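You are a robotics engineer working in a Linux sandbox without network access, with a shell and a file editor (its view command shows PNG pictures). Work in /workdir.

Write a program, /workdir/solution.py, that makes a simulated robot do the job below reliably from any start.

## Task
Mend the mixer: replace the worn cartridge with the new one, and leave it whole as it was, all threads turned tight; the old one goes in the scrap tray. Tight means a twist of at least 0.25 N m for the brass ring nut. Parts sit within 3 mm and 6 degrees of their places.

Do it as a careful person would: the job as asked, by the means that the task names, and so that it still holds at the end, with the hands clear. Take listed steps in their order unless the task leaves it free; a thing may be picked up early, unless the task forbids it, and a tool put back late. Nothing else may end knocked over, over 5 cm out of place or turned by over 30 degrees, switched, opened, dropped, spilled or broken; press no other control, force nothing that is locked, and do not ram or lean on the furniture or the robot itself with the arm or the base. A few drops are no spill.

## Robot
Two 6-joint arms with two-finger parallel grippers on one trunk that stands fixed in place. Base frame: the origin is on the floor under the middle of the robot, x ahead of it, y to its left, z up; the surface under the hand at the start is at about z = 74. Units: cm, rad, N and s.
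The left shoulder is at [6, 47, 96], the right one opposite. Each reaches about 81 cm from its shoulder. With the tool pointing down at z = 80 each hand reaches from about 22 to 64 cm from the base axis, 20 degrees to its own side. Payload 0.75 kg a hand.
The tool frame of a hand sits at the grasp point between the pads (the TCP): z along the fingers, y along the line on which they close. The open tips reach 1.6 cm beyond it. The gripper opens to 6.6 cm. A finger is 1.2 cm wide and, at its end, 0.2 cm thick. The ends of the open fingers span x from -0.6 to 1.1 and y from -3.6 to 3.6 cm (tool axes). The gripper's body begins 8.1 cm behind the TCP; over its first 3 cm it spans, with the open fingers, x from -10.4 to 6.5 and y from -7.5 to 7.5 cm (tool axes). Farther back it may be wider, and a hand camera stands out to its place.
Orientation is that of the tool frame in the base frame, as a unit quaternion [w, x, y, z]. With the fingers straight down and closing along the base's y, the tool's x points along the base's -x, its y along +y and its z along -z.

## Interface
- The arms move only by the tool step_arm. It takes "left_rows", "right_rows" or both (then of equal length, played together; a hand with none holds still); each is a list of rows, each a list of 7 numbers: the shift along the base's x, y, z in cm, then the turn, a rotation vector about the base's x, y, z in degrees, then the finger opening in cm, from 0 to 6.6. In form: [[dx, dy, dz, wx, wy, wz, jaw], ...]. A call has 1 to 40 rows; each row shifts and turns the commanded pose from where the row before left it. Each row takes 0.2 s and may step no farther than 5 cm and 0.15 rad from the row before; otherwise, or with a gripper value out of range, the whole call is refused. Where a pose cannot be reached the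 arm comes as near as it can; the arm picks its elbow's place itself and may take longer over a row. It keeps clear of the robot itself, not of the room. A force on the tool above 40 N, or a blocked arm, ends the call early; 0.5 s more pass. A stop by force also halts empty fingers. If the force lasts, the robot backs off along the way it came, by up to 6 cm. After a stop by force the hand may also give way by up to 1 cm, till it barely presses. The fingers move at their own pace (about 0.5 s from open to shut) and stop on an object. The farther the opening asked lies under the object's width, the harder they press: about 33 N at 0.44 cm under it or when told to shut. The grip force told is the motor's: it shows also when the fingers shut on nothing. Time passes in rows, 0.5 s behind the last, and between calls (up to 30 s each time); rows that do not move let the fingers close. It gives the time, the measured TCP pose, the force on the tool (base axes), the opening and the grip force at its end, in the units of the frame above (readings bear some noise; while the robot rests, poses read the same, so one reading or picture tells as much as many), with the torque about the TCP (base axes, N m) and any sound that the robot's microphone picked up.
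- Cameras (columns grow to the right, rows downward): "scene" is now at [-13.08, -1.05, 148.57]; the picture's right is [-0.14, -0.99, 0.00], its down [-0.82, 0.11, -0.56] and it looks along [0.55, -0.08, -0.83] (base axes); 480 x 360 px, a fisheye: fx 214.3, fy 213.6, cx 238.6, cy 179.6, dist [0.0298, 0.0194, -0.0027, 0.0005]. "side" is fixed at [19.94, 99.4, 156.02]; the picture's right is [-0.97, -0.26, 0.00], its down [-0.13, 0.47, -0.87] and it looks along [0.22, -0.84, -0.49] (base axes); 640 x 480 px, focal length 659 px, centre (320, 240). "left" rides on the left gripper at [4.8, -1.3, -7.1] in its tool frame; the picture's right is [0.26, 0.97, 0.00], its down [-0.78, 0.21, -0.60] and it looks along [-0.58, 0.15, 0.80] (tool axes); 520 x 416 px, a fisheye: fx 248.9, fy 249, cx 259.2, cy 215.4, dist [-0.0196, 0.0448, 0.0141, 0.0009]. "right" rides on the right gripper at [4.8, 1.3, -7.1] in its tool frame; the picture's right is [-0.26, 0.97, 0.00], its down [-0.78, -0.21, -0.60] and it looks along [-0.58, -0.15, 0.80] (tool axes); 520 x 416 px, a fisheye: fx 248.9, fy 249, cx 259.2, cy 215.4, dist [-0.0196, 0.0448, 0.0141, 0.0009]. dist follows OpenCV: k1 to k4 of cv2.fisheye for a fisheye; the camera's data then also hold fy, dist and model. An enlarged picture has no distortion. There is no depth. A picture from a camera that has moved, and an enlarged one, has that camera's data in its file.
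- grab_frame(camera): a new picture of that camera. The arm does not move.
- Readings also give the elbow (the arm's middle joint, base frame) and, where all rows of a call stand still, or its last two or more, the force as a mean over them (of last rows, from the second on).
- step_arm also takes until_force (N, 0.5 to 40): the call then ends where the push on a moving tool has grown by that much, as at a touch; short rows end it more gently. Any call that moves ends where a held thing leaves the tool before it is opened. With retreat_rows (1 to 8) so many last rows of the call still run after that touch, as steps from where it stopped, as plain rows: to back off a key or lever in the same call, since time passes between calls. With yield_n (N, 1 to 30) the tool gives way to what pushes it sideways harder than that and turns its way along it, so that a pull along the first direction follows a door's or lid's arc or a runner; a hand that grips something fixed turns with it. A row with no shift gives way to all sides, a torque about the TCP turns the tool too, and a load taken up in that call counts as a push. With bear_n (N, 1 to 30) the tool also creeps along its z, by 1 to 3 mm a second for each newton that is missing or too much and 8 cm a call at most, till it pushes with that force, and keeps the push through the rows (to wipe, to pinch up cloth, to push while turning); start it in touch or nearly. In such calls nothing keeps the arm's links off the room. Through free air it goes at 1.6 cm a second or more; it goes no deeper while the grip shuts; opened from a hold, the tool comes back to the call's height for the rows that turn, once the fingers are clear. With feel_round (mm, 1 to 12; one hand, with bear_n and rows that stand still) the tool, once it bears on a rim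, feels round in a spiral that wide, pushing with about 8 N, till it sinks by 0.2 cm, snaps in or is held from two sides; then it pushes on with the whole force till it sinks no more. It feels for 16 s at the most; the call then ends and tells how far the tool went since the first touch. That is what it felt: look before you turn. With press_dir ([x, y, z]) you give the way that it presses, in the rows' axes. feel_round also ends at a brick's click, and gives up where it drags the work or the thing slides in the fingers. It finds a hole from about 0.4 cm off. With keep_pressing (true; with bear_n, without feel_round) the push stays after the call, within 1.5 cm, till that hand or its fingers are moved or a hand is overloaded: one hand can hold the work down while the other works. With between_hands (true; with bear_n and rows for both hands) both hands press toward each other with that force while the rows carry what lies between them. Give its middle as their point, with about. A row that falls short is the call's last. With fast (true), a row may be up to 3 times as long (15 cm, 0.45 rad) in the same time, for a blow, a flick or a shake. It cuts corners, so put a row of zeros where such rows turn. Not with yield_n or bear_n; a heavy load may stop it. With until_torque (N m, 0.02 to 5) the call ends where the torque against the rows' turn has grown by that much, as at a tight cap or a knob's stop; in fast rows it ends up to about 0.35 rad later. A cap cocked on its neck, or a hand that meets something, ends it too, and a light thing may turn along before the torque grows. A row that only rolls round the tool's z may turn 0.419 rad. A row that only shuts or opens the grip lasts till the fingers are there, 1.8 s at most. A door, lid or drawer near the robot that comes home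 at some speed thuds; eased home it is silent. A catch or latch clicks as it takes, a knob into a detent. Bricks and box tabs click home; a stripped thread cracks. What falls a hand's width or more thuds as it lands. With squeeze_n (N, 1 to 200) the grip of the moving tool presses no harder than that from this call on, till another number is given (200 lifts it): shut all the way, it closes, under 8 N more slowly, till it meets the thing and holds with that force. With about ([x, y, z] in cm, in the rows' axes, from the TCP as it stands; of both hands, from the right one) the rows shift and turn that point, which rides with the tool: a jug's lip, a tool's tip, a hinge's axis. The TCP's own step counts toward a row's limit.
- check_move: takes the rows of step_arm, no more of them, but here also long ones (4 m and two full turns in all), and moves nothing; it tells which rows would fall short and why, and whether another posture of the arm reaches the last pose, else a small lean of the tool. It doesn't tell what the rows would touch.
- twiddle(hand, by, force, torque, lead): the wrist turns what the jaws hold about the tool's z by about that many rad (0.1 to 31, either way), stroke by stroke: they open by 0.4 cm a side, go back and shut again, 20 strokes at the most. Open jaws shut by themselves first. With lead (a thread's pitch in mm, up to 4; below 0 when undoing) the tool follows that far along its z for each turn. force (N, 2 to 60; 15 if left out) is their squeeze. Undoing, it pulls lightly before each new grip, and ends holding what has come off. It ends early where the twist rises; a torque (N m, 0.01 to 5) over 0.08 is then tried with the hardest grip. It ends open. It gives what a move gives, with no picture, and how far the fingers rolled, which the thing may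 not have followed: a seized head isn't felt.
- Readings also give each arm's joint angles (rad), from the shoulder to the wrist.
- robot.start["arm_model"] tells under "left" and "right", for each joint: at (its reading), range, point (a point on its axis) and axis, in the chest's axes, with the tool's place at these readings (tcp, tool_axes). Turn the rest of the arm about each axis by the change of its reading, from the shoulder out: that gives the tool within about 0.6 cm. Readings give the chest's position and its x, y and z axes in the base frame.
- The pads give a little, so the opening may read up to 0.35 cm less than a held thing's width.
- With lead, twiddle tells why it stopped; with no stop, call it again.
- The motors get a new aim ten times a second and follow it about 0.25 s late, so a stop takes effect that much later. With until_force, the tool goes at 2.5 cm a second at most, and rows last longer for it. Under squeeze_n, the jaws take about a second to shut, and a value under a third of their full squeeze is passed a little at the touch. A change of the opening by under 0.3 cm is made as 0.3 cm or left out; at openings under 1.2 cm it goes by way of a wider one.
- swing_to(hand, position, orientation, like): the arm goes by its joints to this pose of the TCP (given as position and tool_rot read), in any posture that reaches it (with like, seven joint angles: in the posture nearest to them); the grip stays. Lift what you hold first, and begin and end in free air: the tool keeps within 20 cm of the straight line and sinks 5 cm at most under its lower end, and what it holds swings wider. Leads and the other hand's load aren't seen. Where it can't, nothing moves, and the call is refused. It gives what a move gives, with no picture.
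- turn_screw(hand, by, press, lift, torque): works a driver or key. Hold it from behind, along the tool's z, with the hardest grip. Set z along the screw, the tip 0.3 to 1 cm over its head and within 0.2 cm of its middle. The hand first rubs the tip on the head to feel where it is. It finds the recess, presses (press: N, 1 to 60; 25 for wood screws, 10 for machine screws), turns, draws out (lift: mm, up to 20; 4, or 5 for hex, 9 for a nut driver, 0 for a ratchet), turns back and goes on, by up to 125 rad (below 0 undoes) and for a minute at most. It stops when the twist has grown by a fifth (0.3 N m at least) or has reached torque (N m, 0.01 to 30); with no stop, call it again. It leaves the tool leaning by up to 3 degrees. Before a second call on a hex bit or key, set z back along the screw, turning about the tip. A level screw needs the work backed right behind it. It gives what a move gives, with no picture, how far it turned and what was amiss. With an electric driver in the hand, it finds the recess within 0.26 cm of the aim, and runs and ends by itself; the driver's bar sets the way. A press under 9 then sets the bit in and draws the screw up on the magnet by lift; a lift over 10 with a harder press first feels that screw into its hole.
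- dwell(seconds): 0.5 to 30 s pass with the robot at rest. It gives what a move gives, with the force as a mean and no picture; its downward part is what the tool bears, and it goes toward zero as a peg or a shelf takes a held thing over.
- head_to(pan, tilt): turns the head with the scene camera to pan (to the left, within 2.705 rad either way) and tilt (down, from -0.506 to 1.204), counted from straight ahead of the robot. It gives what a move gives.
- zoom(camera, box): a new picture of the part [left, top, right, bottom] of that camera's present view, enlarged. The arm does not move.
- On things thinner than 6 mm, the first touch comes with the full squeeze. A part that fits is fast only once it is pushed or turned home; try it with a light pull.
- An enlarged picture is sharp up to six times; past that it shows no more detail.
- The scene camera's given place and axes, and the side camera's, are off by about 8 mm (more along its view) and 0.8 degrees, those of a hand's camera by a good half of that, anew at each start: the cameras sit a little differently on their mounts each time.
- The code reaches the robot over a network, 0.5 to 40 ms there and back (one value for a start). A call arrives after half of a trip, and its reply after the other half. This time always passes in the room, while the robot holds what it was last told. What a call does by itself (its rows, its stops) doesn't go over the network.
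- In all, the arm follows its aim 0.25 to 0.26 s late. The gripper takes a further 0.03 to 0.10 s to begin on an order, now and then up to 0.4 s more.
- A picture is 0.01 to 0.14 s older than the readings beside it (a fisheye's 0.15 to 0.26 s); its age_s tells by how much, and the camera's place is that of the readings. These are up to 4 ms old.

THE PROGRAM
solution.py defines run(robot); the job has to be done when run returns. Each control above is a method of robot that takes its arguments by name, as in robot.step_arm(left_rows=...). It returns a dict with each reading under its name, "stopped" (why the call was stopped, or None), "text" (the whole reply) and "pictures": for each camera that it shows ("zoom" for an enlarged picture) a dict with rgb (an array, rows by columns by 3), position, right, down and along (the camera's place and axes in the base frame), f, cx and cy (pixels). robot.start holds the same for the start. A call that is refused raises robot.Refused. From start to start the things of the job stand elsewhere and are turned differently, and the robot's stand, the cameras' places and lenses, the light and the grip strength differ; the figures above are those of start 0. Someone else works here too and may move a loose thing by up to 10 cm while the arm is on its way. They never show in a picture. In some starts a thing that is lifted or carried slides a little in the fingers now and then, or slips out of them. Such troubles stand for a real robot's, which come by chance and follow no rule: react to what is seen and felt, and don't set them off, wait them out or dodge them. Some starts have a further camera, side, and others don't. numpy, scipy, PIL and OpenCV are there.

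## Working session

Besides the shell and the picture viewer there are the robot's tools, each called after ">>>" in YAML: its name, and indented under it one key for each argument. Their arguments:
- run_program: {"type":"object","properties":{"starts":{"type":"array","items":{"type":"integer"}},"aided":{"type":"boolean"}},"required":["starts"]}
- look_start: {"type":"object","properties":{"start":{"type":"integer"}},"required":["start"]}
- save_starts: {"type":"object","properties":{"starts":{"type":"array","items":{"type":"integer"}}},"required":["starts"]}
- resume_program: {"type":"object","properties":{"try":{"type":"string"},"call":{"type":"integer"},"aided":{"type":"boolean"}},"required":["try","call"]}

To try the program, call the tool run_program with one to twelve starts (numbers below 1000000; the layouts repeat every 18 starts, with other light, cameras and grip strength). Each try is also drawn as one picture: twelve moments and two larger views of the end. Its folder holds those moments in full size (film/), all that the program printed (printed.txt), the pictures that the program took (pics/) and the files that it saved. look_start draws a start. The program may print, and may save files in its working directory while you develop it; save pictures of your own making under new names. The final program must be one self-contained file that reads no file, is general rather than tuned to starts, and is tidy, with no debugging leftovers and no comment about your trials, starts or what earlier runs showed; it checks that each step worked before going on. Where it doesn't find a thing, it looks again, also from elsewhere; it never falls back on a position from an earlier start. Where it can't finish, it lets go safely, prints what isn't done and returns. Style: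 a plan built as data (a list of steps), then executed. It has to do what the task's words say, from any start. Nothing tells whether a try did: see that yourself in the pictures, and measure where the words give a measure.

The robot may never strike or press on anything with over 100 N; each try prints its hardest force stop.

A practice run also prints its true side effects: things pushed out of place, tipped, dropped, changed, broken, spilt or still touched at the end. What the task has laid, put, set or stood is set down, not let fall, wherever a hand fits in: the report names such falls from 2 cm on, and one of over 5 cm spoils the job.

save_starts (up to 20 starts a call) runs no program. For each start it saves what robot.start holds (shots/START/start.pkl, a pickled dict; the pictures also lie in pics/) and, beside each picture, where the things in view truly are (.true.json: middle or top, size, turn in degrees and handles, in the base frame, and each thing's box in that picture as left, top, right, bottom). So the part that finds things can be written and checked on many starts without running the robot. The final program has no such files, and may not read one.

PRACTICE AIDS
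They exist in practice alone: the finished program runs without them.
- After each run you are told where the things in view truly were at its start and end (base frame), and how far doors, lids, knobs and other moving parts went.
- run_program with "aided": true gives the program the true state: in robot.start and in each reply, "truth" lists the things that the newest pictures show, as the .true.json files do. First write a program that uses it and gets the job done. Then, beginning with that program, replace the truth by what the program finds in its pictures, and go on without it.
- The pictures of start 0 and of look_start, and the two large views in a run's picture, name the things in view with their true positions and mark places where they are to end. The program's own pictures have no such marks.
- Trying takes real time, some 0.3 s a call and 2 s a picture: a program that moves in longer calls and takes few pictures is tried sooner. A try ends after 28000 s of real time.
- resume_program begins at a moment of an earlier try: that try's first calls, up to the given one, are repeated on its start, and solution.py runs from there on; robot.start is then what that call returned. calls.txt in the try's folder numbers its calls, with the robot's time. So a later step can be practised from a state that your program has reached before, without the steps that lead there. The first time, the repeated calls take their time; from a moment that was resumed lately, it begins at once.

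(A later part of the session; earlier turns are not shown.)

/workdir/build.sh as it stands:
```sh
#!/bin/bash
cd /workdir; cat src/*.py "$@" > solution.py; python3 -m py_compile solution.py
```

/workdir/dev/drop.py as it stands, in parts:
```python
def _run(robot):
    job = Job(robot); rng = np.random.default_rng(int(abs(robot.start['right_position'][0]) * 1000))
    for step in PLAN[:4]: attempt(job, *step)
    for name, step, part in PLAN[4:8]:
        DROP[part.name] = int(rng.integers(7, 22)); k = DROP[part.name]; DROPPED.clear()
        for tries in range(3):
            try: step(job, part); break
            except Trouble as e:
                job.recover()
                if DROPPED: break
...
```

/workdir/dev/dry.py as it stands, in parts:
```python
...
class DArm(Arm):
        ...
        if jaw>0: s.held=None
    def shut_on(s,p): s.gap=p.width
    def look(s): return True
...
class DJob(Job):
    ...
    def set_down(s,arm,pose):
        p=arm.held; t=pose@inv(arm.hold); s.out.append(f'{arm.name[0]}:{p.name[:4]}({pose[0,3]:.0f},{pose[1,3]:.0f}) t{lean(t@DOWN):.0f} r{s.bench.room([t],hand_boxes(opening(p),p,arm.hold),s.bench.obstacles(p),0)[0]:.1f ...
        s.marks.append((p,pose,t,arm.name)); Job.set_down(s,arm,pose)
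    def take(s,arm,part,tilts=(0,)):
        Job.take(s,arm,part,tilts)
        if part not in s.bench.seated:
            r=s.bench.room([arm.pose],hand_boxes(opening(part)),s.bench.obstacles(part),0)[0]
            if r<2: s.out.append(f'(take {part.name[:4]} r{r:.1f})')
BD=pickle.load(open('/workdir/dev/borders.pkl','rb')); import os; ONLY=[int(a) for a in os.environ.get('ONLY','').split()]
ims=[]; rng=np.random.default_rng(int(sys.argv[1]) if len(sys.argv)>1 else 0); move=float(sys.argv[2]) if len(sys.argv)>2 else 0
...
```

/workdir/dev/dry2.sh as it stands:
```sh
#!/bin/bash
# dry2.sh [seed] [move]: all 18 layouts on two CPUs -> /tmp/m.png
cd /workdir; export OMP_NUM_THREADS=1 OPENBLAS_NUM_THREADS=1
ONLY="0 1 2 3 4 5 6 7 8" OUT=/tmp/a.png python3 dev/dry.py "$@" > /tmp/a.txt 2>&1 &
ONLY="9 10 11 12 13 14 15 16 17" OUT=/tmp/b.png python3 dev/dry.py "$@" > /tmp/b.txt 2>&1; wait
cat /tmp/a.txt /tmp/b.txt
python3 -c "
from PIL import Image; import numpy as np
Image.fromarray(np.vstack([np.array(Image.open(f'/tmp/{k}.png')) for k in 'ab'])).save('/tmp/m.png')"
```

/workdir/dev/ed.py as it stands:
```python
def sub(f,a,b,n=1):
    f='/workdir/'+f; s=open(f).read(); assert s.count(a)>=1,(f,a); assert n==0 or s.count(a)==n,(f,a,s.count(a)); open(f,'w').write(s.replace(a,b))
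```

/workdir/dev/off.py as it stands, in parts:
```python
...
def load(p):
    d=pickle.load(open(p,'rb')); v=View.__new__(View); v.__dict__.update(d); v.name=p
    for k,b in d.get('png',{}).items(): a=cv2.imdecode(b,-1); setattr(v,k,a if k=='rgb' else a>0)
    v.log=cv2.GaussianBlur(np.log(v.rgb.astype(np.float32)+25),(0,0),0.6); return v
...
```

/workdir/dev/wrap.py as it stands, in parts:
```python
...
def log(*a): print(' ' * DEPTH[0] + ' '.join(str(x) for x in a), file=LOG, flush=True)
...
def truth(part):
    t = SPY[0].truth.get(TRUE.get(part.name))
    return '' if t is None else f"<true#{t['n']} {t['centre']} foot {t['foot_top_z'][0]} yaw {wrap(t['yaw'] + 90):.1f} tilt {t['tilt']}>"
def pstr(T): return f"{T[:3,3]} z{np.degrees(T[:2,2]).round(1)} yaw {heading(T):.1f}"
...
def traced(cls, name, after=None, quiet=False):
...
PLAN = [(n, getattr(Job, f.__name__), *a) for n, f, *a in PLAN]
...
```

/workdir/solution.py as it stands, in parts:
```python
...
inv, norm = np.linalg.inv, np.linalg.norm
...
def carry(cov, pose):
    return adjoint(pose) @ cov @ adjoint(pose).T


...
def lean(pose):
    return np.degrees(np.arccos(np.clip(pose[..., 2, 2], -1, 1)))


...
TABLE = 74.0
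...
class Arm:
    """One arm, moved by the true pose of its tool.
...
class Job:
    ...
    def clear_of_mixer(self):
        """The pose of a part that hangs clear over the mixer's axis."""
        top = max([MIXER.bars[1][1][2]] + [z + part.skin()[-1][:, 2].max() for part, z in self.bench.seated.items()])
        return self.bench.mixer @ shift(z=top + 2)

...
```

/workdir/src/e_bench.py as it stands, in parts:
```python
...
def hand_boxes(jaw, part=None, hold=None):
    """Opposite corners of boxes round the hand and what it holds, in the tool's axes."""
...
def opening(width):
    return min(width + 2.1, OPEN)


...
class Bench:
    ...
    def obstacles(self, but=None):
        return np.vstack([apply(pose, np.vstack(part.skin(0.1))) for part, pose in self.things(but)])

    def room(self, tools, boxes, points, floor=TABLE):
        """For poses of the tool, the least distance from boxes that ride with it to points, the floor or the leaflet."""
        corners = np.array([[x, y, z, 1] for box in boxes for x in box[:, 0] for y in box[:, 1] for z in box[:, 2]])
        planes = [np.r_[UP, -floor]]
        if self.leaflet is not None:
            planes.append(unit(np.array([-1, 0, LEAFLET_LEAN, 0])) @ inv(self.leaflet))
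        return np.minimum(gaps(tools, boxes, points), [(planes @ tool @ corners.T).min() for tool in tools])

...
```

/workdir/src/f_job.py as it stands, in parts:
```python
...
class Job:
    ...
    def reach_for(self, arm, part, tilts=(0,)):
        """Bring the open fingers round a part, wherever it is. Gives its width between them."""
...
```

```bash
cd /workdir && python3 - <<'E'
exec(open('dev/ed.py').read())
sub('dev/dry.py','def shut_on(s,p): s.gap=p.width','def shut_on(s,p,w): s.gap=s.width=w')
sub('dev/dry.py','opening(p),p,arm.hold','opening(p.width),p,arm.hold')
sub('dev/dry.py','''    def take(s,arm,part,tilts=(0,)):
        Job.take(s,arm,part,tilts)
        if part not in s.bench.seated:
            r=s.bench.room([arm.pose],hand_boxes(opening(part)),s.bench.obstacles(part),0)[0]
            if r<2: s.out.append(f'(take {part.name[:4]} r{r:.1f})')
''','''    def reach_for(s,arm,part,tilts=(0,)):
        w=Job.reach_for(s,arm,part,tilts)
        if part not in s.bench.seated:
            r=s.bench.room([arm.pose],hand_boxes(opening(w)),s.bench.obstacles(part),0)[0]
            if r<2: s.out.append(f'(take {part.name[:4]} r{r:.1f})')
        return w
''')
E
time dev/dry2.sh 0 0
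```

```text
Traceback (most recent call last):
  File "/workdir/dev/dry.py", line 56, in <module>
    for name,f,*a in PLAN[4:]: getattr(J,f.__name__)(*a)
                               ~~~~~~~~~~~~~~~~~~~~~^^^^
  File "/workdir/src/f_job.py", line 469, in take_off
    self.take_out(part, [max(fitting_tilts(part), key=merit)])
    ~~~~~~~~~~~~~^^^^^^^^^^^^^^^^^^^^^^^^^^^^^^^^^^^^^^^^^^^^^
  File "/workdir/src/f_job.py", line 252, in take_out
    self.pick_up(self.main, part, tilts)
    ~~~~~~~~~~~~^^^^^^^^^^^^^^^^^^^^^^^^
  File "/workdir/src/f_job.py", line 232, in pick_up
    width = self.reach_for(arm, part, tilts)
  File "/workdir/dev/dry.py", line 31, in reach_for
    w=Job.reach_for(s,arm,part,tilts)
  File "/workdir/src/f_job.py", line 226, in reach_for
    self.travel(arm, arm.within_reach(shift(z=2.6) @ ready), self.bench.jaw(part, width))
    ~~~~~~~~~~~^^^^^^^^^^^^^^^^^^^^^^^^^^^^^^^^^^^^^^^^^^^^^^^^^^^^^^^^^^^^^^^^^^^^^^^^^^
  File "/workdir/dev/dry.py", line 24, in travel
    st=arm.pose; r=s.bench.route(arm,goal,jaw); s.room=min(s.room,s.bench.room(between([st,*r],1),hand_boxes(arm.gap if arm.held else jaw,arm.held,arm.hold),s.bench.obstacles()).min())
                                                                  ~~~~~~~~~~~~^^^^^^^^^^^^^^^^^^^^^^^^^^^^^^^^^^^^^^^^^^^^^^^^^^^^^^^^^^^^^^^^^^^^^^^^^^^^^^^^^^^^^^^^^^^^^^^^^^^
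  File "/workdir/src/e_bench.py", line 127, in room
    return np.minimum(gaps(tools, boxes, points), [(planes @ tool @ corners.T).min() for tool in tools])
           ~~~~~~~~~~^^^^^^^^^^^^^^^^^^^^^^^^^^^^^^^^^^^^^^^^^^^^^^^^^^^^^^^^^^^^^^^^^^^^^^^^^^^^^^^^^^^
ValueError: operands could not be broadcast together with shapes (36,) (0,) 
Traceback (most recent call last):
  File "/workdir/dev/dry.py", line 56, in <module>
    for name,f,*a in PLAN[4:]: getattr(J,f.__name__)(*a)
                               ~~~~~~~~~~~~~~~~~~~~~^^^^
  File "/workdir/src/f_job.py", line 469, in take_off
    self.take_out(part, [max(fitting_tilts(part), key=merit)])
    ~~~~~~~~~~~~~^^^^^^^^^^^^^^^^^^^^^^^^^^^^^^^^^^^^^^^^^^^^^
  File "/workdir/src/f_job.py", line 252, in take_out
    self.pick_up(self.main, part, tilts)
    ~~~~~~~~~~~~^^^^^^^^^^^^^^^^^^^^^^^^
  File "/workdir/src/f_job.py", line 232, in pick_up
    width = self.reach_for(arm, part, tilts)
  File "/workdir/dev/dry.py", line 31, in reach_for
    w=Job.reach_for(s,arm,part,tilts)
  File "/workdir/src/f_job.py", line 226, in reach_for
    self.travel(arm, arm.within_reach(shift(z=2.6) @ ready), self.bench.jaw(part, width))
    ~~~~~~~~~~~^^^^^^^^^^^^^^^^^^^^^^^^^^^^^^^^^^^^^^^^^^^^^^^^^^^^^^^^^^^^^^^^^^^^^^^^^^
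  File "/workdir/dev/dry.py", line 24, in travel
    st=arm.pose; r=s.bench.route(arm,goal,jaw); s.room=min(s.room,s.bench.room(between([st,*r],1),hand_boxes(arm.gap if arm.held else jaw,arm.held,arm.hold),s.bench.obstacles()).min())
                                                                  ~~~~~~~~~~~~^^^^^^^^^^^^^^^^^^^^^^^^^^^^^^^^^^^^^^^^^^^^^^^^^^^^^^^^^^^^^^^^^^^^^^^^^^^^^^^^^^^^^^^^^^^^^^^^^^^
  File "/workdir/src/e_bench.py", line 127, in room
    return np.minimum(gaps(tools, boxes, points), [(planes @ tool @ corners.T).min() for tool in tools])
           ~~~~~~~~~~^^^^^^^^^^^^^^^^^^^^^^^^^^^^^^^^^^^^^^^^^^^^^^^^^^^^^^^^^^^^^^^^^^^^^^^^^^^^^^^^^^^
ValueError: operands could not be broadcast together with shapes (40,) (0,) 
real	0m2.072s
user	0m2.573s
sys	0m0.975s
```

```bash
cd /workdir && sed -i 's/s.bench.room(between(\[st,\*r\],1),/s.bench.room(list(between([st,*r],1)),/' dev/dry.py && time dev/dry2.sh 0 0
```

```text
0 15s q3 39 room 1.1 top 21 r:leve(29,-29) t0 r2.6 r:dome(35,6) t15 r3.0 r:ring(29,-18) t0 r1.9 r:worn(35,-6) t0 r1.6 r:new (28,4) t28 r2.2 (take ring r1.8)
1 20s q3 54 room 0.9 top 19 r:leve(27,-20) t0 r1.8 r:dome(30,3) t0 r2.2 r:ring(36,-20) t15 r1.3 r:worn(25,-3) t0 r2.8 l:worn(44,26) t0 r1.6 l:new (25,-3) t0 r2.5 (take ring r1.3) (take dome r2.0) (take leve r1.8)
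2 19s q3 39 room 1.6 top 19 r:leve(29,-19) t0 r2.6 r:dome(33,2) t0 r2.6 r:ring(29,-8) t0 r1.8 r:worn(28,7) t0 r2.5 l:worn(52,14) t0 r2.0 l:new (28,7) t0 r2.6 (take ring r1.9)
3 20s q3 41 room 1.5 top 19 r:leve(34,-24) t0 r2.6 r:dome(40,-2) t0 r2.2 r:ring(34,-12) t0 r2.5 r:worn(33,2) t0 r2.4 l:worn(56,18) t0 r1.7 l:new (34,3) t0 r3.1 (take dome r2.0)
4 15s q3 40 room 0.8 top 19 r:leve(29,-24) t0 r2.6 r:dome(30,-9) t0 r1.9 r:ring(30,-18) t15 r0.8 r:worn(30,5) t0 r2.5 l:worn(48,8) t0 r2.0 (take ring r0.9)
5 19s q3 50 room 0.9 top 19 r:leve(27,-20) t0 r1.8 r:dome(28,4) t0 r2.3 r:ring(36,-20) t15 r1.3 r:worn(25,-3) t0 r2.8 l:worn(46,16) t0 r2.2 l:new (25,-3) t0 r2.3 (take ring r1.3) (take leve r1.8)
6 22s q3 16 room 1.6 top 19 <q3 [ 16.  41.  53.  62.  69.  76.  82.  87.  91.  96. 100. 103. 106. 109. 111. 113. 115. 116. 117.] [ 27.  44. 106.]> r:leve(34,-34) t0 r2.6 r:dome(40,-12) t0 r2.2 r:ring(41,-4) t0 r2.4 r:worn(35,1) t0 r3.0 l:worn(46,9) t0 r1.6 r:new (35,1) t28 r2.9 (take dome r2.0)
7 9s q3 30 room 1.0 top 21 r:leve(29,-29) t0 r2.6 r:dome(44,1) t15 r2.3 r:ring(29,-21) t15 r0.9 r:worn(34,-1) t0 r1.6 (take ring r1.0) (take dome r1.2)
8 21s q3 48 room 1.7 top 19 r:leve(29,-24) t0 r2.6 r:dome(35,-2) t0 r2.2 r:ring(29,-12) t0 r2.5 r:worn(30,4) t0 r2.3 l:worn(40,26) t0 r1.7 l:new (30,4) t15 r2.4 (take dome r2.0)
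9 18s q3 32 room 1.5 top 19 r:leve(34,-29) t0 r2.6 r:dome(38,-6) t0 r2.4 r:ring(34,-17) t0 r2.5 r:worn(35,1) t0 r2.4 l:worn(50,10) t0 r0.7 (take new  r1.9) r:new (39,1) t15 r2.3
10 13s q3 34 room 0.8 top 19 r:leve(29,-19) t0 r2.6 r:dome(34,4) t0 r1.0 r:ring(30,-13) t15 r0.8 r:worn(28,7) t0 r2.3 l:worn(34,16) t0 r1.9 (take ring r0.9) (take dome r1.9)
11 17s q3 32 room 1.5 top 19 r:leve(25,-25) t0 r2.3 r:dome(37,2) t0 r2.2 r:ring(25,-9) t0 r1.9 r:worn(30,6) t0 r2.9 l:worn(38,27) t0 r1.6
12 22s q3 27 room 1.6 top 19 r:leve(30,-35) t0 r2.3 r:dome(35,-12) t0 r2.2 r:ring(40,-5) t0 r2.4 r:worn(34,-0) t0 r2.9 l:worn(35,11) t0 r1.7 (take dome r2.0)
13 15s q3 45 room 1.2 top 19 r:leve(29,-24) t0 r2.6 r:dome(30,-8) t0 r2.4 r:ring(29,-16) t15 r0.9 r:worn(29,5) t0 r2.3 l:worn(33,19) t0 r1.6 (take ring r1.0)
14 11s q3 41 room 1.5 top 19 r:leve(30,-34) t0 r1.9 r:dome(30,-14) t0 r2.4 r:ring(46,-7) t0 r2.4 r:worn(34,3) t0 r1.8 (take leve r1.9)
15 21s q3 38 room 1.5 top 19 r:leve(34,-29) t0 r2.6 r:dome(39,-5) t0 r2.2 r:ring(34,-17) t0 r2.5 r:worn(37,3) t0 r2.4 l:worn(52,20) t0 r1.7 l:new (35,3) t0 r3.6
16 23s q3 40 room 1.7 top 19 r:leve(34,-29) t0 r2.6 r:dome(40,-7) t0 r2.2 r:ring(34,-17) t0 r2.5 r:worn(38,0) t0 r2.4 l:worn(51,11) t0 r0.9 (take new  r1.7) r:new (38,0) t15 r2.2 (take dome r2.0)
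17 16s q3 39 room 1.2 top 19 r:leve(29,-24) t0 r2.6 r:dome(33,0) t0 r2.4 r:ring(29,-16) t15 r0.9 r:worn(29,6) t0 r2.4 l:worn(44,7) t0 r1.8 (take ring r1.0)
real	2m39.623s
user	4m49.438s
sys	0m23.199s
```

```bash
cd /workdir && grep -l "slipped out" runs/*/log.txt; for f in $(grep -l "slipped out" runs/03[5-9]*/log.txt); do echo "== $f"; n=$(grep -n "slipped out" $f | head -1 | cut -d: -f1); sed -n "$((n-9)),$((n))p" $f | cut -c1-330; done
```

```text
runs/036_start3/log.txt
runs/036_start9/log.txt
runs/038_start7/log.txt
runs/039_start112/log.txt
runs/040_start126/log.txt
runs/040_start128/log.txt
runs/040_start129/log.txt
runs/040_start132/log.txt
runs/040_start134/log.txt
runs/040_start135/log.txt
runs/040_start137/log.txt
runs/040_start138/log.txt
== runs/036_start3/log.txt
    > sight_mixer  right @46
     #47 dwel gap=6.59,6.59 
      fit v48 mixer_shape n355 sc187 sh0.53 d[ 0.01 -0.03  0.  ] [-0.   0.1 -0. ]
      = place True err [-2.4 -0.8  0.9  2.6  2.3 -4.4] [ 0.68  1.06 -0.01] tool [ 48.41 -12.72  94.65] z[-0.3  0.1] yaw -34.0
     #49 r n6 d[ 0.07  0.07 -3.08] w[0.  0.  0.2]  t=75.7 p=[47.33, -11.42, 92.15] F=[11.8, 11.9, 2.5] Tz=0.01 gap=6.59 gf=0.0 
     = z 92.34 strain 0.77
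   #50 r n2 d[0. 0. 0.] w[0. 0. 0.]  t=77.4 p=[47.21, -11.54, 91.95] F=[9.6, 10.3, 2.6] Tz=-0.06 gap=4.1 gf=32.9 
  > rise  right 3.33 pace=0.50 @50
   #51 r n10 d[-0.14 -0.14  4.17] w[ 0.3 -0.4 -0.2]  t=80.4 p=[47.15, -11.59, 95.35] F=[4.9, 4.3, 1.9] Tz=-0.03 gap=0.0 gf=24.7 heard: pop | stopped in row 10 (right hand): the held thing left the tool; the commanded pose is now the measured one
   !! the lever slipped out of the hand
== runs/036_start9/log.txt
   #234 dwel gap=4.15,1.95 
   #235 dwel gap=4.15,1.95 
   #236 dwel gap=4.15,1.95 
   #237 dwel gap=4.15,1.95 
    fit v238 worn cartridge n148 sc95 sh0.64 d[-0.02  0.02 -0.03] [-0.2 -0.3  0.6]
    fit v239 worn cartridge n163 sc96 sh0.59 d[-0.   -0.01  0.02] [-0.1  0.1 -0.3]
    = hold worn cartridge [-0.13 -0.25  5.43] z[-0.4  0.3] yaw 60.0 at [33.06  3.1  77.43] z[-0.4 -0.5] yaw 60.0 <true#239 [33.8, 4.3, 80.9] foot 77.4 yaw -120.0 tilt 1>
 > travel  left [49.7   8.02 85.83] z[-0.4 -0.3] yaw 135.0 @239
  #240 l n18 d[16.69  5.55  3.18] w[-0.3 -0.1 14.2]  t=400.4 p=[50.44, 9.01, 86.74] F=[-8.1, 5.9, -1.7] Tz=0.01 gap=0.0 gf=23.5 stopped in row 18 (left hand): the held thing left the tool; the commanded pose is now the measured one
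  !! the worn cartridge slipped out of the hand
== runs/038_start7/log.txt
  #59 dwel gap=4.09,6.61 
  #60 dwel gap=4.09,6.61 
   fit v61 lever n113 sc70 sh0.62 d[ 0.03 -0.09 -0.  ] [-0.1 -0.1 -0.9]
   fit v62 lever n116 sc80 sh0.69 d[-0.02  0.02  0.05] [ 0.2 -0.   0.4]
   = hold lever [ 0.3  -0.    2.02] z[-0.3 -0. ] yaw -179.7 at [ 43.05 -17.49  92.92] z[-0. -0.] yaw -36.1 <true#62 [44.6, -18.9, 94.8] foot 92.8 yaw -35.0 tilt 0>
 > set_aside  right @62
  > set_down  right [ 30.35 -29.03  74.  ] z[0. 0.] yaw -60.0 @62
   > travel  right [ 30.5  -29.29  79.22] z[-0.2  0.2] yaw 120.3 @62
    #63 r n34 d[-12.88 -11.55 -17.2 ] w[ -1.4   1.4 -24.4]  t=108.5 p=[35.13, -23.94, 97.57] F=[0.6, 0.0, 0.8] Tz=-0.02 gap=0.0 gf=25.9 heard: thud, thud | stopped in row 12 (right hand): the held thing left the tool; the commanded pose is now the measured one
    !! the lever slipped out of the hand
== runs/039_start112/log.txt
      #351 dwel gap=6.59,4.24 
      fit v352 ring nut n156 sc82 sh0.53 d[-0.02 -0.11 -0.17] [ 0.2 -0.  -0. ]
      fit v353 ring nut n154 sc97 sh0.65 d[0.03 0.1  0.16] [-0.   0.1 -0. ]
      = sight ring nut [ 38.35 -25.03  74.  ] z[0. 0.] yaw 0.0 <true#353 [39.1, -24.9, 75.0] foot 74.0 yaw 157.0 tilt 0>
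      #354 r n5 d[-0.05 -0.01 -2.89] w[0.  0.  0.1]  t=602.1 p=[39.08, -24.88, 75.99] F=[1.3, 1.6, 4.7] Tz=-0.04 gap=6.59 gf=0.0 
      = z 76.12 strain 0.07
    #355 r n2 d[0. 0. 0.] w[0. 0. 0.]  t=603.6 p=[39.09, -24.95, 75.88] F=[-5.3, -4.8, 5.7] Tz=0.04 gap=4.33 gf=33.2 
   > rise  right 3.50 @355
    #356 r n5 d[0.6  0.37 4.69] w[ 0.8 -1.4 -0.1]  t=605.7 p=[39.02, -25.13, 79.26] F=[2.6, 0.6, 0.7] Tz=-0.12 gap=0.0 gf=23.8 stopped in row 5 (right hand): the held thing left the tool; the commanded pose is now the measured one
    !! the ring nut slipped out of the hand
```

```bash
cd /workdir && cat > dev/inject.py <<'E'

# dev only: imitate a slip-out by opening the fingers during a carry.  DROPS = {start: [(step, kind), ...]}
DROPS = {}; NOW = dict(step=-1, todo=[], job=None)
WHEN = {'top': lambda h, r, k, n: r < 1.5 and h > NOW['top'] - 0.3,
        'high': lambda h, r, k, n: r > 6 and h > 11,
        'mid': lambda h, r, k, n: r > 9 and 6 < h < 9 and k > 4,
        'low': lambda h, r, k, n: h < 5 and k > 5 and n > 7,
        'lift': lambda h, r, k, n: 2.5 < h < 5 and n < 8}
_play = Arm.play
def play(s, rows, **o):
    todo = [d for d in NOW['todo'] if d[0] == NOW['step']]
    if s.held and todo and not o and (len(todo[0]) < 3 or todo[0][2] == s.name):
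        B = NOW['job'].bench; NOW['top'] = NOW['job'].clear_of_mixer()[2, 3] - TABLE
        at = (s.pose @ s.hold)[:3, 3] + np.cumsum(np.array(rows)[:, :3], 0)
        ks = [k for k, p in enumerate(at) if WHEN[todo[0][1]](p[2] - TABLE, norm((p - B.mixer[:3, 3])[:2]), k, len(at))]
        if ks:
            k = ks[0]; NOW['todo'].remove(todo[0]); rows = [list(r) for r in rows[:k + 2]]
            for r in rows[k:]: r[6] = min(s.width + 0.5, 6.6)
            log('DROP', s.held.name, todo[0], at[k])
            rows += [[0] * 6 + [rows[-1][6]]] * 2
            part, s.held = s.held, None
            _play(s, rows); s.held = part
            _play(s, [[0] * 6 + [0]] * 2)
    return _play(s, rows, **o)
Arm.play = play
_attempt2 = attempt
def attempt(job, name, step, *things):
    if NOW['job'] is None:
        for k, v in DROPS.items():
            if pickle.load(open(f'/workdir/shots/{k}/start.pkl', 'rb'))['left_position'] == job.robot.start['left_position']: NOW['todo'] = list(v)
    NOW['job'] = job; NOW['step'] = [p[0] for p in PLAN].index(name)
    return _attempt2(job, name, step, *things)
def a_over(s, r, part, at): log('= over', r and pstr(s.bench.places[part]), r and f'lean {lean(s.bench.places[part]):.0f}', truth(part))
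traced(Job, 'look_over', a_over, True); traced(Job, 'sight_fallen', lambda s, r, arm, part: a_over(s, r, part, 0), True)
E
cat > /tmp/d1.py <<'E'
DROPS = {0: [(4, 'top'), (7, 'low'), (9, 'high')], 2: [(5, 'top'), (8, 'low'), (11, 'lift')], 4: [(6, 'top'), (7, 'mid'), (10, 'high')], 8: [(7, 'top'), (8, 'high'), (11, 'top')]}
E
./build.sh dev/wrap.py dev/inject.py /tmp/d1.py; grep -n "RESUME\|shots" solution.py | head
```

```text
1987:RESUME = None
2099:        if RESUME:
2100:            job, k = restored(RESUME[0])
2101:            for step in PLAN[k:RESUME[1]]:
2137:            if pickle.load(open(f'/workdir/shots/{k}/start.pkl', 'rb'))['left_position'] == job.robot.start['left_position']: NOW['todo'] = list(v)
```

```bash
cd /workdir && python3 - <<'E'
import pickle
exec(open('dev/ed.py').read())
K={k:list(pickle.load(open(f'shots/{k}/start.pkl','rb'))['left_position'])+list(pickle.load(open(f'shots/{k}/start.pkl','rb'))['right_position']) for k in range(18)}
K={k:[round(float(x),2) for x in v] for k,v in K.items()}
sub('dev/inject.py',"if pickle.load(open(f'/workdir/shots/{k}/start.pkl', 'rb'))['left_position'] == job.robot.start['left_position']: NOW['todo'] = list(v)",
"if norm(np.array(KEY[k]) - [*job.robot.start['left_position'], *job.robot.start['right_position']]) < 0.3: NOW['todo'] = list(v)")
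open('dev/inject.py','a').write(f'KEY = {K}\n')
print(len({tuple(v) for v in K.values()}))
E
./build.sh dev/wrap.py dev/inject.py /tmp/d1.py
```

```text
18
```

>>> run_program:
  starts: [0,2,4,8]
  aided: true

```text
start 0: the program ran to its end; ended at 97 s after 55 calls; force stops 0; side effects: none; picture: runs/042_start0/film.png
truly, at the start (base frame, cm): new cartridge middle [54.9, -2.7, 77.4], turned 103.0 degrees; dome cover middle [42.0, -17.0, 87.2], turned -125.0 degrees; mixer lever middle [44.6, -18.8, 91.4], turned -125.0 degrees; scrap tray top [35.1, -5.5, 74.4], turned -173.0 degrees; scrap tray middle [35.1, -5.5, 75.2], turned -173.0 degrees
truly, at the end (base frame, cm): new cartridge middle [54.9, -2.7, 77.4], turned 103.0 degrees; dome cover middle [42.0, -17.0, 87.2], turned -125.0 degrees; mixer lever middle [44.7, -18.7, 91.5], turned -122.0 degrees; scrap tray top [35.1, -5.5, 74.4], turned -173.0 degrees; dome nut middle [56.0, 52.0, 75.0], turned 90.0 degrees; ring burr middle [56.0, 59.5, 75.0], turned -90.0 degrees
take the lever off: the lever slipped out of the hand
 "solution.py", line 2029, in g
    r = f(s, *a, **k)
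  File "solution.py", line 1686, in fetch
    self.locate(part)
    ~~~~~~~~~~~^^^^^^
  File "solution.py", line 1599, in locate
    self.search_fallen(part)
    ~~~~~~~~~~~~~~~~~~^^^^^^
  File "solution.py", line 2029, in g
    r = f(s, *a, **k)
  File "solution.py", line 1592, in search_fallen
    if not any(self.look_over(part, at) for at in points + [last] * (last[2] < TABLE + 8)):
                                                           ~~~~~~~^~~~~~~~~~~~~~~~~~~~~~~
TypeError: can't multiply sequence by non-int of type 'numpy.bool'

start 2: the program ran to its end; ended at 149 s after 89 calls; force stops 0; side effects: none; picture: runs/042_start2/film.png
truly, at the start (base frame, cm): new cartridge middle [37.5, 15.6, 77.4], turned 39.0 degrees; dome cover middle [42.0, -7.0, 87.2], turned -125.0 degrees; mixer lever middle [44.6, -8.8, 91.4], turned -125.0 degrees; scrap tray top [51.9, 14.5, 74.4], turned 75.0 degrees; scrap tray middle [51.9, 14.5, 75.2], turned 75.0 degrees
truly, at the end (base frame, cm): new cartridge middle [37.5, 15.6, 77.4], turned 39.0 degrees; dome cover middle [42.0, -7.0, 87.3], turned -123.0 degrees; mixer lever middle [30.8, -21.1, 75.9], turned -149.0 degrees; worn cartridge middle [42.0, -7.0, 87.6], turned -125.0 degrees; scrap tray top [51.9, 14.5, 74.4], turned 75.0 degrees
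take the dome cover off: the dome cover slipped out of the hand
 "solution.py", line 2029, in g
    r = f(s, *a, **k)
  File "solution.py", line 1686, in fetch
    self.locate(part)
    ~~~~~~~~~~~^^^^^^
  File "solution.py", line 1599, in locate
    self.search_fallen(part)
    ~~~~~~~~~~~~~~~~~~^^^^^^
  File "solution.py", line 2029, in g
    r = f(s, *a, **k)
  File "solution.py", line 1592, in search_fallen
    if not any(self.look_over(part, at) for at in points + [last] * (last[2] < TABLE + 8)):
                                                           ~~~~~~~^~~~~~~~~~~~~~~~~~~~~~~
TypeError: can't multiply sequence by non-int of type 'numpy.bool'

start 4: the program ran to its end; ended at 315 s after 178 calls; force stops 0; side effects: none; picture: runs/042_start4/film.png
truly, at the start (base frame, cm): new cartridge middle [33.8, 0.0, 77.4], turned -139.0 degrees; dome cover middle [42.0, -12.0, 87.2], turned -125.0 degrees; mixer lever middle [44.6, -13.8, 91.4], turned -125.0 degrees; scrap tray top [48.1, 7.8, 74.4], turned -122.0 degrees; scrap tray middle [48.1, 7.8, 75.2], turned -122.0 degrees
truly, at the end (base frame, cm): new cartridge middle [33.8, 0.0, 77.4], turned -139.0 degrees; brass ring nut middle [42.0, -12.0, 87.6], turned 56.0 degrees; dome cover middle [30.3, -9.1, 76.0], turned -14.0 degrees; mixer lever middle [30.9, -26.3, 75.9], turned -146.0 degrees; worn cartridge middle [42.0, -12.0, 87.6], turned -125.0 degrees; scrap tray top [48.1, 7.8, 74.4], turned -122.0 degrees; dome nut middle [56.0, 57.0, 75.0], turned 90.0 degrees
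take the ring nut off: the ring nut slipped out of the hand
 "solution.py", line 2029, in g
    r = f(s, *a, **k)
  File "solution.py", line 1686, in fetch
    self.locate(part)
    ~~~~~~~~~~~^^^^^^
  File "solution.py", line 1599, in locate
    self.search_fallen(part)
    ~~~~~~~~~~~~~~~~~~^^^^^^
  File "solution.py", line 2029, in g
    r = f(s, *a, **k)
  File "solution.py", line 1592, in search_fallen
    if not any(self.look_over(part, at) for at in points + [last] * (last[2] < TABLE + 8)):
                                                           ~~~~~~~^~~~~~~~~~~~~~~~~~~~~~~
TypeError: can't multiply sequence by non-int of type 'numpy.bool'

start 8: the program ran to its end; ended at 492 s after 266 calls; force stops 0; side effects: none; picture: runs/042_start8/film.png
truly, at the start (base frame, cm): new cartridge middle [52.0, 5.7, 77.4], turned -135.0 degrees; dome cover middle [42.0, -12.0, 87.2], turned -125.0 degrees; mixer lever middle [44.6, -13.8, 91.4], turned -125.0 degrees; scrap tray top [39.8, 26.1, 74.4], turned -90.0 degrees; scrap tray middle [39.8, 26.1, 75.2], turned -90.0 degrees
truly, at the end (base frame, cm): new cartridge middle [52.0, 5.7, 77.4], turned -135.0 degrees; brass ring nut middle [29.1, -11.7, 75.0], turned 85.0 degrees; dome cover middle [35.9, -1.0, 76.0], turned -44.0 degrees; mixer lever middle [31.1, -26.6, 75.9], turned -149.0 degrees; worn cartridge middle [42.0, -12.0, 87.6], turned -125.0 degrees; scrap tray top [39.8, 26.1, 74.4], turned -90.0 degrees; scrap tray middle [39.8, 26.1, 75.2], turned -90.0 degrees; dome nut middle [56.0, 57.0, 75.0], turned 90.0 degrees
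put the worn cartridge in the scrap tray: the worn cartridge slipped out of the hand
 "solution.py", line 2029, in g
    r = f(s, *a, **k)
  File "solution.py", line 1686, in fetch
    self.locate(part)
    ~~~~~~~~~~~^^^^^^
  File "solution.py", line 1599, in locate
    self.search_fallen(part)
    ~~~~~~~~~~~~~~~~~~^^^^^^
  File "solution.py", line 2029, in g
    r = f(s, *a, **k)
  File "solution.py", line 1592, in search_fallen
    if not any(self.look_over(part, at) for at in points + [last] * (last[2] < TABLE + 8)):
                                                           ~~~~~~~^~~~~~~~~~~~~~~~~~~~~~~
TypeError: can't multiply sequence by non-int of type 'numpy.bool'
```

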